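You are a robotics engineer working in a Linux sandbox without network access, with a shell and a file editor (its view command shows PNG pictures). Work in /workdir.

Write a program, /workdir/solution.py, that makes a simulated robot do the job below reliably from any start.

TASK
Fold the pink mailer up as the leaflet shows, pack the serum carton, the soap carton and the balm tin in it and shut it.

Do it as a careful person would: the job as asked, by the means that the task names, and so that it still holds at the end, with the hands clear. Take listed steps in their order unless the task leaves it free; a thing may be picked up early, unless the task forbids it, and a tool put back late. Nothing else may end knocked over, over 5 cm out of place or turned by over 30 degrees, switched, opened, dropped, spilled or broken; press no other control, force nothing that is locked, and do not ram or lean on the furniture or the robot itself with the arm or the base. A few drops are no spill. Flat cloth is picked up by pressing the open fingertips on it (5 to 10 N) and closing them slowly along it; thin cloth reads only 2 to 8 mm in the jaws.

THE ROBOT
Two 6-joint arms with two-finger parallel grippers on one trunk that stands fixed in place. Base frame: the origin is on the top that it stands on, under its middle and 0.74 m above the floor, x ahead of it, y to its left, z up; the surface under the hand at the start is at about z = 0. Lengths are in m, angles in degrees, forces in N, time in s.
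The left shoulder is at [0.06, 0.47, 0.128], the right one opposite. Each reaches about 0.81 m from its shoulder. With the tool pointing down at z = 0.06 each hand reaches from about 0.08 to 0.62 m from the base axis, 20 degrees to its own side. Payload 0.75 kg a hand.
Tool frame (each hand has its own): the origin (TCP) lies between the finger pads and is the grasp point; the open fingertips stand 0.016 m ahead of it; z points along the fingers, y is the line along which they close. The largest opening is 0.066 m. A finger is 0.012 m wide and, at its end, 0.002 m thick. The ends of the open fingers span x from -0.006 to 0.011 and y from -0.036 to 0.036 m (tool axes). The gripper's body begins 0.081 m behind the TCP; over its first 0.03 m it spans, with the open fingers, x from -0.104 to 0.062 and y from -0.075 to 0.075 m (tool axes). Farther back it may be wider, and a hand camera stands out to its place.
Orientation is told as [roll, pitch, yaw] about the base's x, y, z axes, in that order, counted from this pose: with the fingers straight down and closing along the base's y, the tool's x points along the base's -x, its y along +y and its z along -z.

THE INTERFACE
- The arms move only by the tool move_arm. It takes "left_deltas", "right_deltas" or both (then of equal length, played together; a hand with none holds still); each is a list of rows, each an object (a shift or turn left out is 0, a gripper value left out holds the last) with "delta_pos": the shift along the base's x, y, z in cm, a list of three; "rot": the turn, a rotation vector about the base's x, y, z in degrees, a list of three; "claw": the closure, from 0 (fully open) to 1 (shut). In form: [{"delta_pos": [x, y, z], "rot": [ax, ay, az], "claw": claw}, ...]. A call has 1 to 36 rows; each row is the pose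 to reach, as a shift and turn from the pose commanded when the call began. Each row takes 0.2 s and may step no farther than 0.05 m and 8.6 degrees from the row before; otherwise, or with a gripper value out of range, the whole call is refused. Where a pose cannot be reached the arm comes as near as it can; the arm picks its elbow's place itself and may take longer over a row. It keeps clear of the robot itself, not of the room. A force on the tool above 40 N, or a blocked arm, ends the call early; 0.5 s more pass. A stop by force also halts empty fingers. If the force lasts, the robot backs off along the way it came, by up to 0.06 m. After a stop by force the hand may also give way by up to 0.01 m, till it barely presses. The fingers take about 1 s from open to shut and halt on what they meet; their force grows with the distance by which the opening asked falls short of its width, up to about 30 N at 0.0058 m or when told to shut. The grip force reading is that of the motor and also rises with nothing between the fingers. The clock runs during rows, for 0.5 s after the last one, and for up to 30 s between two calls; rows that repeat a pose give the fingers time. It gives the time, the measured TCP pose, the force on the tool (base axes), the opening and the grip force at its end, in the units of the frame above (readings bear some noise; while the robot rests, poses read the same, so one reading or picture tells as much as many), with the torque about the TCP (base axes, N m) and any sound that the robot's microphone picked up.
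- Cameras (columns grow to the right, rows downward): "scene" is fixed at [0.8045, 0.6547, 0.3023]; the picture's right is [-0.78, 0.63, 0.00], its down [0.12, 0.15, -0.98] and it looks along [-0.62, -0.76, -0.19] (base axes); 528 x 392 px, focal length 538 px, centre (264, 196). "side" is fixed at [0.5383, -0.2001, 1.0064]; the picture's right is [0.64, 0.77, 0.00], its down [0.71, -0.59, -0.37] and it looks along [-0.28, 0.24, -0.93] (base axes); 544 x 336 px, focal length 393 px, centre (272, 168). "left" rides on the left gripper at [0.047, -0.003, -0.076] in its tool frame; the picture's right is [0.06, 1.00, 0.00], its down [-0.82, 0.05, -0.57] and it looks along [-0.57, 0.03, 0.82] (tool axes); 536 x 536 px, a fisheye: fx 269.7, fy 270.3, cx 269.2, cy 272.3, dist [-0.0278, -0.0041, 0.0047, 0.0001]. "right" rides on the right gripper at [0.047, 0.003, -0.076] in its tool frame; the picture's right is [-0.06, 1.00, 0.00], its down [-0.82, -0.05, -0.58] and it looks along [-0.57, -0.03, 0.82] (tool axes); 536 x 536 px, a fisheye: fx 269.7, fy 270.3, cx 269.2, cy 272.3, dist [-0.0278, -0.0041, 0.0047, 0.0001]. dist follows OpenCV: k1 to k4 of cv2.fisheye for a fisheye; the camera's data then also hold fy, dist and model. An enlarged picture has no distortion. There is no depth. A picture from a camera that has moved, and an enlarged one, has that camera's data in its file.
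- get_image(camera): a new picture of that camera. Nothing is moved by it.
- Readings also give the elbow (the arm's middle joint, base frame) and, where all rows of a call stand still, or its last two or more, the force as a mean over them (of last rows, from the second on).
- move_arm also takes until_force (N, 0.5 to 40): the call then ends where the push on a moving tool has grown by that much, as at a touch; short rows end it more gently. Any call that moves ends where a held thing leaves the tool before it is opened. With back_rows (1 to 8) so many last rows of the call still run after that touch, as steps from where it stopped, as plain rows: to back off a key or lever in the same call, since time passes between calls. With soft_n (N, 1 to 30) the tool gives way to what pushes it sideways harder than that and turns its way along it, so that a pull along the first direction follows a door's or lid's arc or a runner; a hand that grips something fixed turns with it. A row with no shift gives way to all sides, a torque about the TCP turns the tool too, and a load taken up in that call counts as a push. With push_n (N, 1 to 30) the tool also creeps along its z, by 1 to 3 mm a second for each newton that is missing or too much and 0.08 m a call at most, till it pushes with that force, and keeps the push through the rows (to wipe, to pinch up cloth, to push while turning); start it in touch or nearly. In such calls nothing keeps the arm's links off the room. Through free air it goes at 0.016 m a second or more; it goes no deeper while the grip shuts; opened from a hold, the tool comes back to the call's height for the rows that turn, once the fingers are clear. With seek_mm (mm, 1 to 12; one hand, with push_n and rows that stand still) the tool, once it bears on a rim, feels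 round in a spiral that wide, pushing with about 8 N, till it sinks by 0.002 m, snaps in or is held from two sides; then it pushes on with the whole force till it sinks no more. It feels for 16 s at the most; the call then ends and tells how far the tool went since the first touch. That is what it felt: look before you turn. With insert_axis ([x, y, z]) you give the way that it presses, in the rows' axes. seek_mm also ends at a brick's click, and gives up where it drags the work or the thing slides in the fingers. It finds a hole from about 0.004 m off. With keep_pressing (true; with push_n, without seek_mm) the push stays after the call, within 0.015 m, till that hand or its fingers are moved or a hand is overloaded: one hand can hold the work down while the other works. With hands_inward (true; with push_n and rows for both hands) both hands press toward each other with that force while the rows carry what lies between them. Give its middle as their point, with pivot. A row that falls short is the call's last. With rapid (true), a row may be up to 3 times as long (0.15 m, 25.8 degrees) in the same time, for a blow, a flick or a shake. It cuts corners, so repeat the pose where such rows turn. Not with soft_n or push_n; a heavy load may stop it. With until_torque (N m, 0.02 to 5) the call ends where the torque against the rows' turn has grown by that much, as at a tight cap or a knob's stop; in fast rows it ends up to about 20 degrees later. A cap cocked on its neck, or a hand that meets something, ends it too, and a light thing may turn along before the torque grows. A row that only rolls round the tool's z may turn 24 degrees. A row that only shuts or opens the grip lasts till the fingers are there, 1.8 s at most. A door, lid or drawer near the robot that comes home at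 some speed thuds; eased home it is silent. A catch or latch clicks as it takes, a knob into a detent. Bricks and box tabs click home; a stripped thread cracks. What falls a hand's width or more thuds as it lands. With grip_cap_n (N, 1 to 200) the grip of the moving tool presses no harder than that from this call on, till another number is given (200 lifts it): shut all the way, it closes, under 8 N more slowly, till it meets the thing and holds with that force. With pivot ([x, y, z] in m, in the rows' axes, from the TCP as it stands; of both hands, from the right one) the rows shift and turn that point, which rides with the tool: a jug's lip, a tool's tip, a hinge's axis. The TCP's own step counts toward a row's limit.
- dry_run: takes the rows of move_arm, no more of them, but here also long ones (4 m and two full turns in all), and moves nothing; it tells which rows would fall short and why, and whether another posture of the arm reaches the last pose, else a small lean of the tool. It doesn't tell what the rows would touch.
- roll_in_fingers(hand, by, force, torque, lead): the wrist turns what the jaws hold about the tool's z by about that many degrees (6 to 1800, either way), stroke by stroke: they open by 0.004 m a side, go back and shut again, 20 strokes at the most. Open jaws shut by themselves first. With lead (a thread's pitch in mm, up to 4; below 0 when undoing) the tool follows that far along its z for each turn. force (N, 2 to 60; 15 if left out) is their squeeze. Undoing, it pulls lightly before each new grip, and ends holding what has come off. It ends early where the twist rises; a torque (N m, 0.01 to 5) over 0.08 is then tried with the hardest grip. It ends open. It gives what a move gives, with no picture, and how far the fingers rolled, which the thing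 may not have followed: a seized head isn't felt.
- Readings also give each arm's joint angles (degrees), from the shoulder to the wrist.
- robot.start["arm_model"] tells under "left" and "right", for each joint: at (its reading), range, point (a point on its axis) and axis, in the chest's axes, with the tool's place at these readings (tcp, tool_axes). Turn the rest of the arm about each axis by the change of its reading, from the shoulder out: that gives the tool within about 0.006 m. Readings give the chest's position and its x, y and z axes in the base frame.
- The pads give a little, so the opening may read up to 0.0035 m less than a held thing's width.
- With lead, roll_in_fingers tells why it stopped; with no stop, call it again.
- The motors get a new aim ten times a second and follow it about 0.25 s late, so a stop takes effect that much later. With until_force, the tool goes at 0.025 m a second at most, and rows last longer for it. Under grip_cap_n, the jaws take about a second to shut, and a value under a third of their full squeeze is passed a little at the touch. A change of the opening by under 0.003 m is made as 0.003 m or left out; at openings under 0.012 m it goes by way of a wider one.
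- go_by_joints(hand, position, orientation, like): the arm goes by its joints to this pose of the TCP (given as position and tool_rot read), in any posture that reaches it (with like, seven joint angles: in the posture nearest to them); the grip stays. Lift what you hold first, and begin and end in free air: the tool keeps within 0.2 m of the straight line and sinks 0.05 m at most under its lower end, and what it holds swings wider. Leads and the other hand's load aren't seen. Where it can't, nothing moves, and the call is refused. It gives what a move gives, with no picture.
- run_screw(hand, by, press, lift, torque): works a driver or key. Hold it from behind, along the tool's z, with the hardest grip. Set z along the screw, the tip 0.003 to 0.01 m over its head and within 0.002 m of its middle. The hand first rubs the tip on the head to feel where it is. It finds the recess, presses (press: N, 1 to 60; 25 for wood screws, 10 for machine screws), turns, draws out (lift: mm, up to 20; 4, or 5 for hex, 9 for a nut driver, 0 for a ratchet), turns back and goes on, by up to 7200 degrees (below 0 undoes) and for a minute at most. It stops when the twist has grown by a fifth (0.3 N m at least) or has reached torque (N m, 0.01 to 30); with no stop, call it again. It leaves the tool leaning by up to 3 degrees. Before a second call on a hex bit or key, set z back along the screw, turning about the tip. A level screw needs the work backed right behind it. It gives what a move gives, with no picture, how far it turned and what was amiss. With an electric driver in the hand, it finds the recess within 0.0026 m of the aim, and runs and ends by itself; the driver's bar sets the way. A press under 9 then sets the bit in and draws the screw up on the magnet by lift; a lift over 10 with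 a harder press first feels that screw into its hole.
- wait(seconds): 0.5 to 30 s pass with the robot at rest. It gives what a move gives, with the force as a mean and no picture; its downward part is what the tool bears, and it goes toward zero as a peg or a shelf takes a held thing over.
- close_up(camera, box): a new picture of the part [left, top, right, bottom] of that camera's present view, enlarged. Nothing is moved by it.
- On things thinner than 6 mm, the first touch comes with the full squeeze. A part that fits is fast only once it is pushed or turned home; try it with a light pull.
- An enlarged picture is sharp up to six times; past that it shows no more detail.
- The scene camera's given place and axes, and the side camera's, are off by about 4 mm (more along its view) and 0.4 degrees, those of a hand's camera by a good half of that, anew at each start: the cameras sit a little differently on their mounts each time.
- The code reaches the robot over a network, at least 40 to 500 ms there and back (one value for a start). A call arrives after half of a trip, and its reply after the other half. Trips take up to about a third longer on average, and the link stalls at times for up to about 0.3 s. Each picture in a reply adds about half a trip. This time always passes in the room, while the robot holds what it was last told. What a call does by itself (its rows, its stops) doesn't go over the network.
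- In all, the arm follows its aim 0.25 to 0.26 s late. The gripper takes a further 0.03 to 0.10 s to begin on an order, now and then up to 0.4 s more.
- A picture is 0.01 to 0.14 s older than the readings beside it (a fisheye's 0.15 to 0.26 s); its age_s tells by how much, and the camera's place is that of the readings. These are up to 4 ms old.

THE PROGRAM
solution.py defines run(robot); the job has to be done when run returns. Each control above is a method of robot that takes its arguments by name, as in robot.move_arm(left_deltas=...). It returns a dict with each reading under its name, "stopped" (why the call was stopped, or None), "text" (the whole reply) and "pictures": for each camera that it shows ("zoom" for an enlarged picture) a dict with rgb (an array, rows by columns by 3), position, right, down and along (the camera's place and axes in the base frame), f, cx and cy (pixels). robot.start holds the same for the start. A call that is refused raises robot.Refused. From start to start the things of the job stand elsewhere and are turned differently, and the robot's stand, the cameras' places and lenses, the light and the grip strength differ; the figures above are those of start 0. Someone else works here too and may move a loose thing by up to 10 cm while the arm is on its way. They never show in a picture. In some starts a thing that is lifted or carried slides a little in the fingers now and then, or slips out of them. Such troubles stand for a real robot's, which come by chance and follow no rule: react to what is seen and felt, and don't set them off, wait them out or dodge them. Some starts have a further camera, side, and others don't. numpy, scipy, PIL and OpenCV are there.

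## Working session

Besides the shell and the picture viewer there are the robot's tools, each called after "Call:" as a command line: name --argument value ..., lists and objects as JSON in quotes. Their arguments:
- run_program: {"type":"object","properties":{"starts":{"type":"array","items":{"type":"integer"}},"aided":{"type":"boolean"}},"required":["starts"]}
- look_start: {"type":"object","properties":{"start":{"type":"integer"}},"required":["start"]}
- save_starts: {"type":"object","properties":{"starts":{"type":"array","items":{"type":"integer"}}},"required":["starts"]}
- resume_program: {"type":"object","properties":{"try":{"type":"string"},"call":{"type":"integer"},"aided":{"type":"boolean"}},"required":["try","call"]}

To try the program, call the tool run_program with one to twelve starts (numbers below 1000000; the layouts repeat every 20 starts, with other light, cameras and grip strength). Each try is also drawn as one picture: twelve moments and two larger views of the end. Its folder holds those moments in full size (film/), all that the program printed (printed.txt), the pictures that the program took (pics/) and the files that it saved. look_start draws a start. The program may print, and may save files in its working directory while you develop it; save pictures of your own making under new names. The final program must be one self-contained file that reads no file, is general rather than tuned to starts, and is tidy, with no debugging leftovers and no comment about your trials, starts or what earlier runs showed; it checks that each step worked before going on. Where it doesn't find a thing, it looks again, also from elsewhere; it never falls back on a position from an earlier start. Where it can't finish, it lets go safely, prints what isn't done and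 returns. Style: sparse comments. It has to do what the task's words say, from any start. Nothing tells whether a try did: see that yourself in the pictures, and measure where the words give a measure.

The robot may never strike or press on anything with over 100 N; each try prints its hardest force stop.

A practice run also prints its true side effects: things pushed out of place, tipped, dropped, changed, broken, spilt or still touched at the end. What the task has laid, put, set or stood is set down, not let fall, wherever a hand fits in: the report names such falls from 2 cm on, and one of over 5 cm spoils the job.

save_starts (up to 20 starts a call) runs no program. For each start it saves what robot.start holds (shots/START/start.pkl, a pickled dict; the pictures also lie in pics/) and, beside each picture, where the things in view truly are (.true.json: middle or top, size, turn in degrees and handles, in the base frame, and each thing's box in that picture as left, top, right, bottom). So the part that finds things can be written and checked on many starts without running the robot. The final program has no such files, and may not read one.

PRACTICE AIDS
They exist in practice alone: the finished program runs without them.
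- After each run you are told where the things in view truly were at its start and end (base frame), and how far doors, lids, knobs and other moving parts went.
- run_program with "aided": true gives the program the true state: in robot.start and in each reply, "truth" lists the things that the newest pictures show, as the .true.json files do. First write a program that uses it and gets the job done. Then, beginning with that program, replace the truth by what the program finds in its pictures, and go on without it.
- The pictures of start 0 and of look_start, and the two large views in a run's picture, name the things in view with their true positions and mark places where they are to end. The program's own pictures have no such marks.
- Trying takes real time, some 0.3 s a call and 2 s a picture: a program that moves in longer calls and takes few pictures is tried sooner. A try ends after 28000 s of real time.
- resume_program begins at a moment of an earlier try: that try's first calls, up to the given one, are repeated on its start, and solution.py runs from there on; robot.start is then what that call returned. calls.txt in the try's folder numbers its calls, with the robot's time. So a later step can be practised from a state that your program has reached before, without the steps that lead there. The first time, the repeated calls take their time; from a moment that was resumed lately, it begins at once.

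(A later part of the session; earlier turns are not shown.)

Call:
run_program --starts '[7,12,3,1,10,14,16]' --aided true

```text
start 7: the program ran to its end; ended at 1089 s after 564 calls; force stops 0; side effects: none; picture: runs/063_start7/film.png
truly, at the start (base frame, m): pink mailer middle [0.25, -0.119, 0.002], turned 95.0 degrees; serum carton middle [0.215, 0.195, 0.024], turned 114.0 degrees; pink mailer inside top [0.246, -0.119, 0.003], turned 95.0 degrees; soap carton middle [0.278, 0.225, 0.02], turned 107.0 degrees; balm tin middle [0.35, 0.244, 0.02], turned 111.0 degrees; pink mailer right outer wall middle [0.239, 0.009, 0.002], turned to -0.0 degrees (shut 90.0, open 0.0); pink mailer right front ear middle [0.327, 0.009, 0.002], turned to -0.0 degrees (shut 90.0, open 0.0); pink mailer right wall top middle [0.236, 0.043, 0.002], turned to 0.0 degrees (shut 90.0, open 0.0); pink mailer front wall middle [0.339, -0.111, 0.002], turned to 0.0 degrees (shut 90.0, open 0.0); pink mailer right inner wall middle [0.233, 0.076, 0.002], turned to 0.0 degrees (shut 90.0, open 0.0); pink mailer right back ear middle [0.152, -0.006, 0.002], turned to 0.0 degrees (shut 90.0, open 0.0); pink mailer back wall middle [0.161, -0.127, 0.002], turned to -0.0 degrees (shut 90.0, open 0.0); pink mailer left front ear middle [0.349, -0.232, 0.002], turned to -0.0 degrees (shut 90.0, open 0.0); pink mailer left outer wall middle [0.262, -0.248, 0.002], turned to -0.0 degrees (shut 90.0, open 0.0); pink mailer right lid wing middle [0.063, -0.026, 0.002], turned to 0.0 degrees (shut 90.0, open 0.0); order board middle [0.282, 0.222, 0.005], turned 111.0 degrees
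truly, at the end (base frame, m): pink mailer middle [0.243, -0.008, 0.002], turned 99.0 degrees; serum carton middle [0.249, -0.061, 0.018], turned 7.0 degrees; pink mailer inside top [0.239, -0.008, 0.003], turned 99.0 degrees; soap carton middle [0.216, 0.036, 0.014], turned 10.0 degrees; balm tin middle [0.263, -0.01, 0.014], turned 48.0 degrees; pink mailer tuck flap middle [0.202, -0.014, 0.194], turned to 54.2 degrees (shut 90.0, open 0.0); pink mailer right back ear middle [0.196, 0.081, 0.031], turned to 89.5 degrees (shut 90.0, open 0.0); pink mailer right lid wing middle [0.191, 0.073, 0.122], turned to 88.0 degrees (shut 90.0, open 0.0); pink mailer back wall middle [0.184, -0.017, 0.032], turned to 89.3 degrees (shut 90.0, open 0.0); pink mailer lid middle [0.182, -0.017, 0.12], turned to -0.8 degrees (shut 90.0, open 0.0); pink mailer right wall top middle [0.228, 0.086, 0.063], turned to 80.9 degrees (shut 90.0, open 0.0); pink mailer right inner wall middle [0.229, 0.083, 0.034], turned to 98.4 degrees (shut 90.0, open 0.0); pink mailer right outer wall middle [0.228, 0.09, 0.032], turned to 89.6 degrees (shut 90.0, open 0.0); pink mailer right front ear middle [0.261, 0.091, 0.031], turned to 89.5 degrees (shut 90.0, open 0.0); pink mailer left lid wing middle [0.217, -0.098, 0.122], turned to 93.7 degrees (shut 90.0, open 0.0); pink mailer front wall middle [0.301, 0.001, 0.032], turned to 89.5 degrees (shut 90.0, open 0.0)
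truly, parts that move: pink mailer right outer wall turns from 90 (shut) to 0 (open) degrees: -0 at the start, -0.1 to 90.4 on the way, 89.6 at the end; pink mailer right front ear turns from 90 (shut) to 0 (open) degrees: -0 at the start, -78.7 to 172 on the way, 89.5 at the end; pink mailer right wall top turns from 90 (shut) to 0 (open) degrees: 0 at the start, -0.7 to 86.8 on the way, 80.9 at the end; pink mailer front wall turns from 90 (shut) to 0 (open) degrees: 0 at the start, 0 to 161.2 on the way, 89.5 at the end; pink mailer right inner wall turns from 90 (shut) to 0 (open) degrees: 0 at the start, 0 to 110.8 on the way, 98.4 at the end; pink mailer right back ear turns from 90 (shut) to 0 (open) degrees: 0 at the start, 0 to 172 on the way, 89.5 at the end; pink mailer back wall turns from 90 (shut) to 0 (open) degrees: -0 at the start, -0 to 91.1 on the way, 89.3 at the end; pink mailer left front ear turns from 90 (shut) to 0 (open) degrees: -0 at the start, -78.7 to 172 on the way, 89.5 at the end
calibrated 14 [ 254.4 -118.4    5.2] 0.7
Starting this step anew: shut a hand fell short of its aim
STUCK in shut a hand fell short of its aim

start 12: the program ran to its end; ended at 847 s after 519 calls; force stops 0; side effects: none; picture: runs/063_start12/film.png
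truly, at the start (base frame, m): pink mailer middle [0.264, -0.121, 0.002], turned 105.0 degrees; serum carton middle [0.19, 0.219, 0.024], turned 109.0 degrees; pink mailer inside top [0.26, -0.122, 0.003], turned 105.0 degrees; soap carton middle [0.256, 0.242, 0.02], turned 102.0 degrees; balm tin middle [0.33, 0.255, 0.02], turned 106.0 degrees; pink mailer right outer wall middle [0.23, 0.003, 0.002], turned to -0.0 degrees (shut 90.0, open 0.0); pink mailer front wall middle [0.35, -0.098, 0.002], turned to 0.0 degrees (shut 90.0, open 0.0); pink mailer right front ear middle [0.317, 0.019, 0.002], turned to -0.0 degrees (shut 90.0, open 0.0); pink mailer right wall top middle [0.221, 0.036, 0.002], turned to 0.0 degrees (shut 90.0, open 0.0); pink mailer back wall middle [0.177, -0.145, 0.002], turned to -0.0 degrees (shut 90.0, open 0.0); pink mailer right back ear middle [0.147, -0.027, 0.002], turned to 0.0 degrees (shut 90.0, open 0.0); order board middle [0.259, 0.239, 0.005], turned 106.0 degrees; pink mailer right inner wall middle [0.212, 0.068, 0.002], turned to 0.0 degrees (shut 90.0, open 0.0); pink mailer left front ear middle [0.38, -0.215, 0.002], turned to -0.0 degrees (shut 90.0, open 0.0); pink mailer left outer wall middle [0.297, -0.246, 0.002], turned to -0.0 degrees (shut 90.0, open 0.0); pink mailer left back ear middle [0.21, -0.261, 0.002], turned to 0.0 degrees (shut 90.0, open 0.0)
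truly, at the end (base frame, m): pink mailer middle [0.276, -0.129, 0.002], turned 106.0 degrees; serum carton middle [0.19, 0.219, 0.024], turned 109.0 degrees; pink mailer inside top [0.272, -0.13, 0.003], turned 106.0 degrees; soap carton middle [0.256, 0.242, 0.02], turned 102.0 degrees; balm tin middle [0.33, 0.255, 0.02], turned 106.0 degrees; pink mailer right inner wall middle [0.242, -0.009, 0.074], turned to 28.7 degrees (shut 90.0, open 0.0); pink mailer right wall top middle [0.237, 0.008, 0.046], turned to 54.2 degrees (shut 90.0, open 0.0); pink mailer right outer wall middle [0.243, -0.013, 0.022], turned to 42.7 degrees (shut 90.0, open 0.0); pink mailer right front ear middle [0.28, -0.028, 0.03], turned to 88.3 degrees (shut 90.0, open 0.0); pink mailer left front ear middle [0.332, -0.21, 0.03], turned to 93.6 degrees (shut 90.0, open 0.0); pink mailer right back ear middle [0.19, -0.056, 0.041], turned to 92.4 degrees (shut 90.0, open 0.0); pink mailer left wall top middle [0.321, -0.285, 0.002], turned to 0.1 degrees (shut 90.0, open 0.0); pink mailer left inner wall middle [0.33, -0.317, 0.002], turned to -0.1 degrees (shut 90.0, open 0.0); pink mailer left back ear middle [0.242, -0.237, 0.041], turned to 89.5 degrees (shut 90.0, open 0.0); pink mailer left outer wall middle [0.311, -0.253, 0.002], turned to 0.0 degrees (shut 90.0, open 0.0); pink mailer right lid wing middle [0.104, -0.064, 0.082], turned to 0.6 degrees (shut 90.0, open 0.0)
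truly, parts that move: pink mailer right outer wall turns from 90 (shut) to 0 (open) degrees: -0 at the start, -0.1 to 90.5 on the way, 42.7 at the end; pink mailer front wall turns from 90 (shut) to 0 (open) degrees: 0 at the start, 0 to 161.2 on the way, 92.3 at the end; pink mailer right front ear turns from 90 (shut) to 0 (open) degrees: -0 at the start, -78.8 to 172 on the way, 88.3 at the end; pink mailer right wall top turns from 90 (shut) to 0 (open) degrees: 0 at the start, -0.1 to 98.3 on the way, 54.2 at the end; pink mailer back wall turns from 90 (shut) to 0 (open) degrees: -0 at the start, -0 to 92.3 on the way, 42.4 at the end; pink mailer right back ear turns from 90 (shut) to 0 (open) degrees: 0 at the start, 0 to 172 on the way, 92.4 at the end; pink mailer right inner wall turns from 90 (shut) to 0 (open) degrees: 0 at the start, 0 to 61.6 on the way, 28.7 at the end; pink mailer left front ear turns from 90 (shut) to 0 (open) degrees: -0 at the start, -78.8 to 172 on the way, 93.6 at the end
calibrated 15 [ 266.5 -120.9   15.6] 0.72
Starting this step anew: close_side the back wall does not stand
Starting this step anew: close_side the back wall does not stand
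Starting this step anew: close_side the left hand cannot reach [249.  14.  51.]
Starting this step anew: close_side the left hand cannot reach [235.  38.  57.]
STUCK in close_side_left it did not take

start 3: the program ran to its end; ended at 726 s after 455 calls; force stops 0; side effects: mailer left back ear is still touched; picture: runs/063_start3/film.png
truly, at the start (base frame, m): pink mailer middle [0.247, -0.126, 0.002], turned 105.0 degrees; serum carton middle [0.191, 0.237, 0.024], turned 98.0 degrees; pink mailer inside top [0.243, -0.127, 0.003], turned 105.0 degrees; soap carton middle [0.26, 0.247, 0.02], turned 91.0 degrees; balm tin middle [0.335, 0.245, 0.02], turned 95.0 degrees; pink mailer right front ear middle [0.302, 0.014, 0.002], turned to -0.0 degrees (shut 90.0, open 0.0); pink mailer front wall middle [0.334, -0.103, 0.002], turned to 0.0 degrees (shut 90.0, open 0.0); order board middle [0.263, 0.243, 0.005], turned 95.0 degrees; pink mailer right outer wall middle [0.215, -0.001, 0.002], turned to -0.0 degrees (shut 90.0, open 0.0); pink mailer right wall top middle [0.206, 0.032, 0.002], turned to 0.0 degrees (shut 90.0, open 0.0); pink mailer right inner wall middle [0.198, 0.064, 0.002], turned to 0.0 degrees (shut 90.0, open 0.0); pink mailer left front ear middle [0.363, -0.221, 0.002], turned to -0.0 degrees (shut 90.0, open 0.0); pink mailer right back ear middle [0.131, -0.031, 0.002], turned to 0.0 degrees (shut 90.0, open 0.0); pink mailer back wall middle [0.16, -0.148, 0.002], turned to -0.0 degrees (shut 90.0, open 0.0); pink mailer left outer wall middle [0.28, -0.251, 0.002], turned to -0.0 degrees (shut 90.0, open 0.0); pink mailer left wall top middle [0.288, -0.283, 0.002], turned to 0.0 degrees (shut 90.0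, open 0.0)
truly, at the end (base frame, m): pink mailer middle [0.278, -0.126, 0.002], turned 106.0 degrees; serum carton middle [0.191, 0.237, 0.024], turned 98.0 degrees; pink mailer inside top [0.275, -0.128, 0.003], turned 106.0 degrees; soap carton middle [0.26, 0.247, 0.02], turned 91.0 degrees; balm tin middle [0.335, 0.245, 0.02], turned 95.0 degrees; pink mailer left back ear middle [0.275, -0.227, 0.03], turned to 89.7 degrees (shut 90.0, open 0.0); pink mailer right wall top middle [0.238, 0.012, 0.045], turned to 48.2 degrees (shut 90.0, open 0.0); pink mailer left front ear middle [0.335, -0.207, 0.03], turned to 93.5 degrees (shut 90.0, open 0.0); pink mailer left outer wall middle [0.315, -0.25, 0.002], turned to 0.0 degrees (shut 90.0, open 0.0); pink mailer right inner wall middle [0.242, -0.001, 0.075], turned to 29.1 degrees (shut 90.0, open 0.0); pink mailer right outer wall middle [0.244, -0.01, 0.022], turned to 40.8 degrees (shut 90.0, open 0.0); pink mailer left wall top middle [0.324, -0.283, 0.002], turned to 0.1 degrees (shut 90.0, open 0.0); pink mailer left lid wing middle [0.257, -0.247, 0.121], turned to 0.2 degrees (shut 90.0, open 0.0); pink mailer right front ear middle [0.282, -0.026, 0.03], turned to 88.3 degrees (shut 90.0, open 0.0); pink mailer back wall middle [0.223, -0.143, 0.032], turned to 92.3 degrees (shut 90.0, open 0.0); pink mailer right back ear middle [0.222, -0.045, 0.03], turned to 92.2 degrees (shut 90.0, open 0.0)
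truly, parts that move: pink mailer right front ear turns from 90 (shut) to 0 (open) degrees: -0 at the start, -78.8 to 172 on the way, 88.3 at the end; pink mailer front wall turns from 90 (shut) to 0 (open) degrees: 0 at the start, 0 to 161.2 on the way, 92.3 at the end; pink mailer right outer wall turns from 90 (shut) to 0 (open) degrees: -0 at the start, -0.1 to 90.2 on the way, 40.8 at the end; pink mailer right wall top turns from 90 (shut) to 0 (open) degrees: 0 at the start, 0 to 88.4 on the way, 48.2 at the end; pink mailer right inner wall turns from 90 (shut) to 0 (open) degrees: 0 at the start, 0 to 62.1 on the way, 29.1 at the end; pink mailer left front ear turns from 90 (shut) to 0 (open) degrees: -0 at the start, -78.8 to 172 on the way, 93.5 at the end; pink mailer right back ear turns from 90 (shut) to 0 (open) degrees: 0 at the start, 0 to 172 on the way, 92.2 at the end; pink mailer back wall turns from 90 (shut) to 0 (open) degrees: -0 at the start, -0 to 92.3 on the way, 92.3 at the end
calibrated 15 [ 247.6 -129.2   14.1] 0.62
Starting this step anew: close_side the back wall does not stand
Starting this step anew: close_side the back wall does not stand
Starting this step anew: close_side the left hand cannot reach [263.  -9.  51.]
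Starting this step anew: close_side the left hand cannot reach [245.  22.  51.]
STUCK in close_side_left the left hand cannot reach [239.  50.  61.]

start 1: the program ran to its end; ended at 1166 s after 663 calls; force stops 0; side effects: none; picture: runs/063_start1/film.png
truly, at the start (base frame, m): pink mailer middle [0.293, -0.135, 0.002], turned 83.0 degrees; serum carton middle [0.199, 0.258, 0.024], turned 79.0 degrees; pink mailer inside top [0.289, -0.134, 0.003], turned 83.0 degrees; soap carton middle [0.268, 0.245, 0.02], turned 72.0 degrees; balm tin middle [0.338, 0.22, 0.02], turned 76.0 degrees; pink mailer right front ear middle [0.396, -0.026, 0.002], turned to -0.0 degrees (shut 90.0, open 0.0); pink mailer right outer wall middle [0.31, -0.007, 0.002], turned to -0.0 degrees (shut 90.0, open 0.0); pink mailer right wall top middle [0.314, 0.027, 0.002], turned to 0.0 degrees (shut 90.0, open 0.0); pink mailer front wall middle [0.382, -0.146, 0.002], turned to 0.0 degrees (shut 90.0, open 0.0); pink mailer right inner wall middle [0.318, 0.06, 0.002], turned to 0.0 degrees (shut 90.0, open 0.0); pink mailer right back ear middle [0.221, -0.003, 0.002], turned to 0.0 degrees (shut 90.0, open 0.0); pink mailer back wall middle [0.204, -0.123, 0.002], turned to -0.0 degrees (shut 90.0, open 0.0); pink mailer left front ear middle [0.365, -0.266, 0.002], turned to -0.0 degrees (shut 90.0, open 0.0); pink mailer left outer wall middle [0.276, -0.263, 0.002], turned to -0.0 degrees (shut 90.0, open 0.0); pink mailer right lid wing middle [0.13, -0.003, 0.002], turned to 0.0 degrees (shut 90.0, open 0.0); pink mailer lid middle [0.117, -0.112, 0.002], turned to -0.0 degrees (shut 90.0, open 0.0)
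truly, at the end (base frame, m): pink mailer middle [0.248, -0.007, 0.002], turned 89.0 degrees; serum carton middle [0.246, -0.063, 0.018], turned -3.0 degrees; pink mailer inside top [0.244, -0.007, 0.003], turned 89.0 degrees; soap carton middle [0.229, 0.035, 0.014], turned -1.0 degrees; balm tin middle [0.269, -0.014, 0.014], turned 7.0 degrees; pink mailer left wall top middle [0.247, -0.103, 0.062], turned to 92.7 degrees (shut 90.0, open 0.0); pink mailer left outer wall middle [0.247, -0.106, 0.032], turned to 89.6 degrees (shut 90.0, open 0.0); pink mailer left front ear middle [0.28, -0.103, 0.031], turned to 89.5 degrees (shut 90.0, open 0.0); pink mailer left lid wing middle [0.247, -0.093, 0.038], turned to 93.0 degrees (shut 90.0, open 0.0); pink mailer left inner wall middle [0.247, -0.099, 0.032], turned to 86.6 degrees (shut 90.0, open 0.0); pink mailer right wall top middle [0.25, 0.088, 0.063], turned to 85.0 degrees (shut 90.0, open 0.0); pink mailer left back ear middle [0.215, -0.102, 0.03], turned to 89.5 degrees (shut 90.0, open 0.0); pink mailer right outer wall middle [0.25, 0.091, 0.032], turned to 89.6 degrees (shut 90.0, open 0.0); pink mailer right inner wall middle [0.25, 0.084, 0.033], turned to 94.3 degrees (shut 90.0, open 0.0); pink mailer right lid wing middle [0.25, 0.078, 0.038], turned to 93.3 degrees (shut 90.0, open 0.0); order board middle [0.269, 0.241, 0.005], turned 76.0 degrees
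truly, parts that move: pink mailer right front ear turns from 90 (shut) to 0 (open) degrees: -0 at the start, -78.8 to 172 on the way, 89.5 at the end; pink mailer right outer wall turns from 90 (shut) to 0 (open) degrees: -0 at the start, -0.1 to 90.5 on the way, 89.6 at the end; pink mailer right wall top turns from 90 (shut) to 0 (open) degrees: 0 at the start, -0.1 to 89.2 on the way, 85 at the end; pink mailer front wall turns from 90 (shut) to 0 (open) degrees: 0 at the start, 0 to 161.2 on the way, 89.1 at the end; pink mailer right inner wall turns from 90 (shut) to 0 (open) degrees: 0 at the start, 0 to 111.4 on the way, 94.3 at the end; pink mailer right back ear turns from 90 (shut) to 0 (open) degrees: 0 at the start, 0 to 172 on the way, 89.5 at the end; pink mailer back wall turns from 90 (shut) to 0 (open) degrees: -0 at the start, -0 to 92.3 on the way, 91.2 at the end; pink mailer left front ear turns from 90 (shut) to 0 (open) degrees: -0 at the start, -78.8 to 172 on the way, 89.5 at the end
calibrated 15 [ 290.  -137.7   -7.5] 1.14
Starting this step anew: close_side the back wall does not stand
Starting this step anew: close_side the back wall does not stand
DONE shut

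start 10: the program ran to its end; ended at 757 s after 394 calls; force stops 0; side effects: mailer left back ear is still touched; picture: runs/063_start10/film.png
truly, at the start (base frame, m): pink mailer middle [0.253, -0.12, 0.002], turned 67.0 degrees; serum carton middle [0.202, 0.244, 0.024], turned 92.0 degrees; pink mailer inside top [0.249, -0.119, 0.003], turned 67.0 degrees; soap carton middle [0.272, 0.246, 0.02], turned 85.0 degrees; balm tin middle [0.346, 0.237, 0.02], turned 89.0 degrees; order board middle [0.274, 0.242, 0.005], turned 89.0 degrees; pink mailer right outer wall middle [0.304, -0.002, 0.002], turned to -0.0 degrees (shut 90.0, open 0.0); pink mailer right wall top middle [0.317, 0.029, 0.002], turned to 0.0 degrees (shut 90.0, open 0.0); pink mailer right back ear middle [0.22, 0.026, 0.002], turned to 0.0 degrees (shut 90.0, open 0.0); pink mailer right front ear middle [0.382, -0.043, 0.002], turned to -0.0 degrees (shut 90.0, open 0.0); pink mailer right inner wall middle [0.33, 0.06, 0.002], turned to 0.0 degrees (shut 90.0, open 0.0); pink mailer back wall middle [0.171, -0.085, 0.002], turned to -0.0 degrees (shut 90.0, open 0.0); pink mailer front wall middle [0.335, -0.155, 0.002], turned to 0.0 degrees (shut 90.0, open 0.0); pink mailer right lid wing middle [0.132, 0.05, 0.002], turned to 0.0 degrees (shut 90.0, open 0.0); pink mailer lid middle [0.09, -0.051, 0.002], turned to -0.0 degrees (shut 90.0, open 0.0); pink mailer left outer wall middle [0.203, -0.239, 0.002], turned to -0.0 degrees (shut 90.0, open 0.0)
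truly, at the end (base frame, m): pink mailer middle [0.285, -0.133, 0.002], turned 101.0 degrees; serum carton middle [0.202, 0.244, 0.024], turned 92.0 degrees; pink mailer inside top [0.281, -0.134, 0.003], turned 101.0 degrees; soap carton middle [0.272, 0.246, 0.02], turned 85.0 degrees; balm tin middle [0.346, 0.237, 0.02], turned 89.0 degrees; pink mailer left back ear middle [0.271, -0.232, 0.03], turned to 90.7 degrees (shut 90.0, open 0.0); pink mailer left front ear middle [0.335, -0.22, 0.032], turned to 90.6 degrees (shut 90.0, open 0.0); pink mailer left outer wall middle [0.308, -0.26, 0.002], turned to 0.5 degrees (shut 90.0, open 0.0); pink mailer left wall top middle [0.314, -0.294, 0.002], turned to 0.2 degrees (shut 90.0, open 0.0); pink mailer left lid wing middle [0.247, -0.252, 0.121], turned to 0.2 degrees (shut 90.0, open 0.0); pink mailer back wall middle [0.228, -0.144, 0.032], turned to 92.1 degrees (shut 90.0, open 0.0); pink mailer left inner wall middle [0.32, -0.326, 0.002], turned to -0.1 degrees (shut 90.0, open 0.0); pink mailer right lid wing middle [0.208, -0.036, 0.121], turned to 3.2 degrees (shut 90.0, open 0.0); pink mailer front wall middle [0.344, -0.122, 0.032], turned to 88.0 degrees (shut 90.0, open 0.0); pink mailer right wall top middle [0.26, 0.0, 0.053], turned to 52.4 degrees (shut 90.0, open 0.0); pink mailer lid middle [0.227, -0.144, 0.12], turned to -4.3 degrees (shut 90.0, open 0.0)
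truly, parts that move: pink mailer right outer wall turns from 90 (shut) to 0 (open) degrees: -0 at the start, -0.1 to 90.4 on the way, 56.7 at the end; pink mailer right wall top turns from 90 (shut) to 0 (open) degrees: 0 at the start, 0 to 98.3 on the way, 52.4 at the end; pink mailer right back ear turns from 90 (shut) to 0 (open) degrees: 0 at the start, 0 to 172 on the way, 89.4 at the end; pink mailer right front ear turns from 90 (shut) to 0 (open) degrees: -0 at the start, -78.9 to 172 on the way, 89.6 at the end; pink mailer right inner wall turns from 90 (shut) to 0 (open) degrees: 0 at the start, 0 to 111.6 on the way, 64.8 at the end; pink mailer back wall turns from 90 (shut) to 0 (open) degrees: -0 at the start, -0 to 92.3 on the way, 92.1 at the end; pink mailer front wall turns from 90 (shut) to 0 (open) degrees: 0 at the start, 0 to 161.3 on the way, 88 at the end; pink mailer right lid wing turns from 90 (shut) to 0 (open) degrees: 0 at the start, -4.3 to 3.2 on the way, 3.2 at the end
calibrated 15 [ 251.8 -118.2  -23.2] 0.75
Starting this step anew: close_side the back wall does not stand
Starting this step anew: close_side the back wall does not stand
STUCK in close_side_left it did not take

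start 14: the program ran to its end; ended at 979 s after 535 calls; force stops 0; side effects: none; picture: runs/063_start14/film.png
truly, at the start (base frame, m): pink mailer middle [0.264, -0.13, 0.002], turned 71.0 degrees; serum carton middle [0.211, 0.217, 0.024], turned 94.0 degrees; pink mailer inside top [0.26, -0.128, 0.003], turned 71.0 degrees; soap carton middle [0.281, 0.223, 0.02], turned 87.0 degrees; balm tin middle [0.355, 0.216, 0.02], turned 91.0 degrees; pink mailer right front ear middle [0.387, -0.045, 0.002], turned to -0.0 degrees (shut 90.0, open 0.0); order board middle [0.283, 0.219, 0.005], turned 91.0 degrees; pink mailer right outer wall middle [0.307, -0.008, 0.002], turned to -0.0 degrees (shut 90.0, open 0.0); pink mailer front wall middle [0.348, -0.159, 0.002], turned to 0.0 degrees (shut 90.0, open 0.0); pink mailer right wall top middle [0.318, 0.024, 0.002], turned to 0.0 degrees (shut 90.0, open 0.0); pink mailer right inner wall middle [0.329, 0.055, 0.002], turned to 0.0 degrees (shut 90.0, open 0.0); pink mailer right back ear middle [0.221, 0.014, 0.002], turned to 0.0 degrees (shut 90.0, open 0.0); pink mailer back wall middle [0.179, -0.1, 0.002], turned to -0.0 degrees (shut 90.0, open 0.0); pink mailer left front ear middle [0.306, -0.273, 0.002], turned to -0.0 degrees (shut 90.0, open 0.0); pink mailer left outer wall middle [0.221, -0.251, 0.002], turned to -0.0 degrees (shut 90.0, open 0.0); pink mailer right lid wing middle [0.132, 0.033, 0.002], turned to 0.0 degrees (shut 90.0, open 0.0)
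truly, at the end (base frame, m): pink mailer middle [0.28, -0.131, 0.002], turned 107.0 degrees; serum carton middle [0.211, 0.217, 0.024], turned 94.0 degrees; pink mailer inside top [0.276, -0.132, 0.003], turned 107.0 degrees; soap carton middle [0.281, 0.223, 0.02], turned 87.0 degrees; balm tin middle [0.355, 0.216, 0.02], turned 91.0 degrees; pink mailer right inner wall middle [0.247, -0.025, 0.067], turned to 57.8 degrees (shut 90.0, open 0.0); pink mailer right wall top middle [0.239, 0.002, 0.05], turned to 48.8 degrees (shut 90.0, open 0.0); pink mailer right front ear middle [0.283, -0.03, 0.03], turned to 89.4 degrees (shut 90.0, open 0.0); pink mailer right outer wall middle [0.245, -0.017, 0.024], turned to 48.1 degrees (shut 90.0, open 0.0); pink mailer left front ear middle [0.339, -0.211, 0.03], turned to 91.2 degrees (shut 90.0, open 0.0); pink mailer left wall top middle [0.328, -0.286, 0.002], turned to 0.3 degrees (shut 90.0, open 0.0); pink mailer left inner wall middle [0.338, -0.318, 0.002], turned to -0.1 degrees (shut 90.0, open 0.0); pink mailer left back ear middle [0.25, -0.241, 0.041], turned to 86.6 degrees (shut 90.0, open 0.0); pink mailer left outer wall middle [0.318, -0.254, 0.002], turned to 0.3 degrees (shut 90.0, open 0.0); pink mailer right back ear middle [0.193, -0.058, 0.041], turned to 89.1 degrees (shut 90.0, open 0.0); pink mailer left lid wing middle [0.175, -0.278, 0.086], turned to 0.2 degrees (shut 90.0, open 0.0)
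truly, parts that move: pink mailer right front ear turns from 90 (shut) to 0 (open) degrees: -0 at the start, -78.9 to 172 on the way, 89.4 at the end; pink mailer right outer wall turns from 90 (shut) to 0 (open) degrees: -0 at the start, -0.1 to 90.5 on the way, 48.1 at the end; pink mailer front wall turns from 90 (shut) to 0 (open) degrees: 0 at the start, 0 to 161.2 on the way, 90.7 at the end; pink mailer right wall top turns from 90 (shut) to 0 (open) degrees: 0 at the start, 0 to 98.4 on the way, 48.8 at the end; pink mailer right inner wall turns from 90 (shut) to 0 (open) degrees: 0 at the start, 0 to 110.7 on the way, 57.8 at the end; pink mailer right back ear turns from 90 (shut) to 0 (open) degrees: 0 at the start, 0 to 172 on the way, 89.1 at the end; pink mailer back wall turns from 90 (shut) to 0 (open) degrees: -0 at the start, -0 to 92.3 on the way, 44.8 at the end; pink mailer left front ear turns from 90 (shut) to 0 (open) degrees: -0 at the start, -78.9 to 172 on the way, 91.2 at the end
calibrated 15 [ 262.3 -127.1  -19.1] 0.78
Starting this step anew: close_side the back wall does not stand
Starting this step anew: close_side the left hand cannot reach [247.  15.  51.]
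Starting this step anew: close_side the left hand cannot reach [231.  39.  51.]
STUCK in close_side_left it did not take

start 16: the program ran to its end; ended at 772 s after 499 calls; force stops 0; side effects: none; picture: runs/063_start16/film.png
truly, at the start (base frame, m): pink mailer middle [0.266, -0.124, 0.002], turned 123.0 degrees; serum carton middle [0.189, 0.2, 0.024], turned 104.0 degrees; pink mailer inside top [0.263, -0.126, 0.003], turned 123.0 degrees; soap carton middle [0.257, 0.217, 0.02], turned 97.0 degrees; balm tin middle [0.331, 0.223, 0.02], turned 101.0 degrees; pink mailer front wall middle [0.341, -0.076, 0.002], turned to 0.0 degrees (shut 90.0, open 0.0); pink mailer right front ear middle [0.275, 0.026, 0.002], turned to -0.0 degrees (shut 90.0, open 0.0); pink mailer left front ear middle [0.406, -0.179, 0.002], turned to -0.0 degrees (shut 90.0, open 0.0); pink mailer right outer wall middle [0.197, -0.015, 0.002], turned to -0.0 degrees (shut 90.0, open 0.0); pink mailer left outer wall middle [0.336, -0.233, 0.002], turned to -0.0 degrees (shut 90.0, open 0.0); pink mailer right wall top middle [0.179, 0.013, 0.002], turned to 0.0 degrees (shut 90.0, open 0.0); pink mailer back wall middle [0.191, -0.172, 0.002], turned to -0.0 degrees (shut 90.0, open 0.0); pink mailer left wall top middle [0.354, -0.261, 0.002], turned to 0.0 degrees (shut 90.0, open 0.0); order board middle [0.26, 0.213, 0.005], turned 101.0 degrees; pink mailer right inner wall middle [0.161, 0.041, 0.002], turned to 0.0 degrees (shut 90.0, open 0.0); pink mailer right back ear middle [0.127, -0.069, 0.002], turned to 0.0 degrees (shut 90.0, open 0.0)
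truly, at the end (base frame, m): pink mailer middle [0.276, -0.128, 0.002], turned 106.0 degrees; serum carton middle [0.189, 0.2, 0.024], turned 104.0 degrees; pink mailer inside top [0.273, -0.129, 0.003], turned 106.0 degrees; soap carton middle [0.257, 0.217, 0.02], turned 97.0 degrees; balm tin middle [0.331, 0.223, 0.02], turned 101.0 degrees; pink mailer right inner wall middle [0.242, -0.01, 0.075], turned to 28.8 degrees (shut 90.0, open 0.0); pink mailer right wall top middle [0.236, 0.008, 0.048], turned to 54.8 degrees (shut 90.0, open 0.0); pink mailer right outer wall middle [0.242, -0.013, 0.023], turned to 44.2 degrees (shut 90.0, open 0.0); pink mailer right front ear middle [0.28, -0.027, 0.03], turned to 88.5 degrees (shut 90.0, open 0.0); pink mailer left front ear middle [0.333, -0.209, 0.03], turned to 93.4 degrees (shut 90.0, open 0.0); pink mailer left wall top middle [0.322, -0.284, 0.002], turned to 0.1 degrees (shut 90.0, open 0.0); pink mailer right back ear middle [0.189, -0.056, 0.041], turned to 91.9 degrees (shut 90.0, open 0.0); pink mailer left inner wall middle [0.332, -0.316, 0.002], turned to -0.0 degrees (shut 90.0, open 0.0); pink mailer left back ear middle [0.243, -0.237, 0.041], turned to 89.1 degrees (shut 90.0, open 0.0); pink mailer left outer wall middle [0.313, -0.252, 0.002], turned to 0.0 degrees (shut 90.0, open 0.0); pink mailer right lid wing middle [0.104, -0.065, 0.081], turned to 0.5 degrees (shut 90.0, open 0.0)
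truly, parts that move: pink mailer front wall turns from 90 (shut) to 0 (open) degrees: 0 at the start, 0 to 161.2 on the way, 92.3 at the end; pink mailer right front ear turns from 90 (shut) to 0 (open) degrees: -0 at the start, -78.9 to 172 on the way, 88.5 at the end; pink mailer left front ear turns from 90 (shut) to 0 (open) degrees: -0 at the start, -78.9 to 172 on the way, 93.4 at the end; pink mailer right outer wall turns from 90 (shut) to 0 (open) degrees: -0 at the start, -0.1 to 90.6 on the way, 44.2 at the end; pink mailer left outer wall turns from 90 (shut) to 0 (open) degrees: -0 at the start, -0 to 1 on the way, 0 at the end; pink mailer right wall top turns from 90 (shut) to 0 (open) degrees: 0 at the start, 0 to 98.8 on the way, 54.8 at the end; pink mailer back wall turns from 90 (shut) to 0 (open) degrees: -0 at the start, -0 to 92.3 on the way, 42 at the end; pink mailer left wall top turns from 90 (shut) to 0 (open) degrees: 0 at the start, 0 to 0.3 on the way, 0.1 at the end
calibrated 15 [ 268.9 -125.1   32.5] 0.7
Starting this step anew: close_side the back wall does not stand
Starting this step anew: close_side the back wall does not stand
Starting this step anew: close_side the left hand cannot reach [246.  23.  51.]
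Starting this step anew: close_side the left hand cannot reach [236.  42.  51.]
STUCK in close_side_left it did not take
```

```bash
cd /workdir; for s in 12 3 14 7; do echo S$s; ./tr "'063_start$s',200,330" | grep "back_wall\|back_ear:\| see " | grep -v "settle\|rise:\|see:" | awk '/crease_back_wall/{f=1} f' | head -17 | sed -e 's/close_side\///;s/hold_back_wall\///' | cut -c1-170; done
```

```text
S12
274 fold_back/crease_back_wall/take_back_ear:680 |R [-67 -95 91] d[-0.8 -0.8 0. ] F[1 1 0] P[0 0 0] w24.6
275 fold_back/crease_back_wall/take_back_ear:681 |R [-67 -94 45] d[-1. 0.1 -0.2] F[0 0 1] P[0 0 0] w24.6
279 fold_back/crease_back_wall/take_back_ear:683 |R [-65 -94 47] d[1.2 0.9 1.7] F[0 0 1] P[0 0 0] w1.9 baea-=90
280 fold_back/crease_back_wall:688 |R [-18 -95 21] d[1.7 -0.4 -2.3] F[1 1 9] P[0 0 -12] w1.9 baea-=88 back=70
281 fold_back/crease_back_wall:689 |R [-38 -95 41] d[1.1 -0.9 -0.1] F[1 2 0] P[0 0 0] w1.9 M[-4.7 -1.1 0.2] back=38
282 fold_back/crease_back_wall:690 |R [-39 -95 42] d[0.8 -0.7 0.7] F[1 1 0] P[0 0 0] w23.7 M[-13.8 -2. 0.3] back=30
284    see [ 260.9 -132.5    4.6] 
288    see [ 260.9 -132.5    4.6] 
290 raise_back_wall/take_back_ear:681 |R [-68 -96 44] d[2.2 -1.5 -0.2] F[0 2 0] P[0 0 0] w23.7
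294 raise_back_wall/take_back_ear:683 |R [-69 -95 44] d[1.4 -0.9 0.3] F[0 0 0] P[0 0 0] w1.9
295 raise_back_wall:694 |R [-19 -95 34] d[7.9 -0.9 2.8] F[5 -1 18] P[0 0 -10] w1.9 M[7.9 -0.1 0.6] back=68
297    see [ 268.9 -132.6    5.1] 
303    see [ 284.9 -127.8   11.3] 
315    see [ 279.1 -129.4   10.7] 
328    see [ 277.9 -129.1   10.7] 
S3
260 fold_back/crease_back_wall/take_back_ear:680 |R [-67 -94 91] d[-0.6 0.3 0.7] F[0 0 1] P[0 0 0] w23.8
261 fold_back/crease_back_wall/take_back_ear:681 |R [-67 -94 46] d[-0.6 0.2 0.4] F[0 0 1] P[0 0 0] w23.8
262 fold_back/crease_back_wall/take_back_ear:683 |R [-66 -96 45] d[-0.5 -1. -0.6] F[-1 -1 3] P[0 0 0] w2.0
263 fold_back/crease_back_wall:688 |R [-20 -97 20] d[-0.4 -2.4 -3.2] F[0 -1 9] P[0 0 -12] w2.0 baea-=90 back=72
264 fold_back/crease_back_wall:689 |R [-38 -94 42] d[1. 0.5 0.3] F[1 2 0] P[0 0 0] w2.0 M[-2.7 0.3 0.2] back=38
265 fold_back/crease_back_wall:690 |R [-39 -96 42] d[0.9 -1.7 0.4] F[1 1 0] P[0 0 0] w24.0 M[-10.2 -1.1 0. ] back=30
267    see [ 261.2 -133.1    4.8] 
270    see [ 261.2 -133.1    4.8] 
272 raise_back_wall/take_back_ear:681 |R [-69 -94 45] d[1. 0.3 1. ] F[0 1 -1] P[0 0 0] w24.0
274 raise_back_wall/take_back_ear:683 |R [-72 -94 44] d[-1.5 0.1 -0.3] F[0 2 2] P[0 0 0] w2.0 M[3.8 -0.4 -1.5]
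275 raise_back_wall:694 |R [-22 -96 32] d[4.5 -1.4 1. ] F[4 0 15] P[0 0 -10] w2.0 M[5.1 0.1 -0.2] back=71
277    see [ 266.3 -133.     4.6] 
283    see [ 282.7 -126.6   11.9] 
296    see [ 277.9 -129.3   11.7] 
309    see [ 277.9 -128.5   11.6] 
322    see [ 277.9 -128.3   11.7] 
326    see [ 277.9 -128.3   11.7] 
S14
261 fold_back/crease_back_wall/take_back_ear:680 |R [-65 -96 91] d[1.2 -1.4 0.1] F[0 1 0] P[0 0 0] w23.7
262 fold_back/crease_back_wall/take_back_ear:681 |R [-65 -96 46] d[0.9 -1.4 0.9] F[0 1 1] P[0 0 0] w23.7
266 fold_back/crease_back_wall/take_back_ear:683 |R [-67 -92 46] d[-1.3 2.4 0.1] F[-1 -1 -1] P[0 0 0] w2.1 M[0.7 4. -0.2] baea-=89
267 fold_back/crease_back_wall:688 |R [-20 -92 21] d[-0.4 2.9 -2.1] F[1 2 10] P[0 0 -12] w2.1 M[-0.2 4. 0.1] back=74
268 fold_back/crease_back_wall:689 |R [-37 -93 41] d[2.1 1.8 -0.4] F[2 2 -1] P[0 0 0] w2.1 M[-2.8 2.2 0.4] back=41
269 fold_back/crease_back_wall:690 |R [-39 -94 41] d[0.9 0.8 -0.1] F[1 2 0] P[0 0 0] w24.0 M[-12.9 1.8 0.4] back=32
271    see [ 264.1 -125.6    2.7] 
275    see [ 264.1 -125.6    2.7] 
277 raise_back_wall/take_back_ear:681 |R [-68 -93 45] d[0.8 1.6 0.4] F[1 2 -1] P[0 0 0] w24.0
281 raise_back_wall/take_back_ear:683 |R [-69 -94 45] d[-0.4 0.9 1.3] F[-1 1 0] P[0 0 0] w2.1
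282 raise_back_wall:694 |R [-23 -94 31] d[3.4 0.7 0.2] F[1 1 12] P[0 0 -10] w2.1 back=72
284    see [ 263.7 -123.5    3.2] 
290    see [ 280.3 -118.2   13. ] 
301    see [ 286.8 -124.6   12.5] 
314    see [ 280.5 -128.7   12.1] 
327    see [ 279.5 -129.1   11.8] 
330    see [ 279.5 -129.1   11.8] 
S7
257 fold_back/crease_back_wall/take_back_ear:680 |R [-67 -94 90] d[-0.6 0.8 -0.8] F[0 0 2] P[0 0 0] w23.2
258 fold_back/crease_back_wall/take_back_ear:681 |R [-66 -94 44] d[-0.5 0.5 -1.1] F[0 0 0] P[0 0 0] w23.2
261 fold_back/crease_back_wall/take_back_ear:683 |R [-67 -93 46] d[-0.7 2. 0.5] F[0 0 0] P[0 0 0] w1.8 M[-1.3 4.7 0.6] baea-=89
262 fold_back/crease_back_wall:688 |R [-16 -92 24] d[3.8 2.9 0.7] F[3 0 14] P[0 0 -12] w1.8 M[2.1 5.6 1.6] baea-=87 back=69
263 fold_back/crease_back_wall:689 |R [-39 -94 42] d[0.1 0.7 0.1] F[1 1 -2] P[0 0 0] w1.8 M[-3.1 2.2 0.4] baea-=90 back=38
264 fold_back/crease_back_wall:690 |R [-39 -93 42] d[0.5 1. 0.5] F[1 1 0] P[0 0 0] w23.8 M[-3.8 0.9 0.2] back=29
266    see [ 268.3 -126.4    4.2] 
269    see [ 268.3 -126.4    4.2] 
271 raise_back_wall/take_back_ear:681 |R [-71 -94 44] d[0.3 0.1 0.4] F[1 2 0] P[0 0 0] w23.8
272 raise_back_wall/take_back_ear:683 |R [-71 -95 44] d[-0.1 -0.3 0.7] F[0 0 0] P[0 0 0] w1.8
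273 raise_back_wall:694 |R [-22 -94 32] d[4.4 0.8 1.5] F[3 0 14] P[0 0 -10] w1.8 back=82
275    see [ 270.3 -125.4    4.2] 
292    see [ 268.4 -127.4    5.2] 
307    see [ 266.7 -126.5    6.2] 
322    see [ 267.4 -125.7    5.9] 
```

```bash
cd /workdir; ls; ls dev; wc -l dev/*.py; cat dev/mk
```

```text
__pycache__
dev
mk
ortho.py
pics
runs
sheet.py
shots
solution.py
start0
tr
v
z
LIB
base.py
calib.py
devx.py
h.py
handmodel.py
job.py
kin.py
model.py
old
plan.py
rig.py
sim.py
tools.py
vision.py
   33 dev/base.py
   43 dev/calib.py
   90 dev/devx.py
    2 dev/h.py
   26 dev/handmodel.py
  312 dev/job.py
  102 dev/kin.py
   50 dev/model.py
  260 dev/plan.py
  169 dev/rig.py
   78 dev/sim.py
   52 dev/tools.py
  145 dev/vision.py
 1362 totalcat: dev/mk: No such file or directory
```

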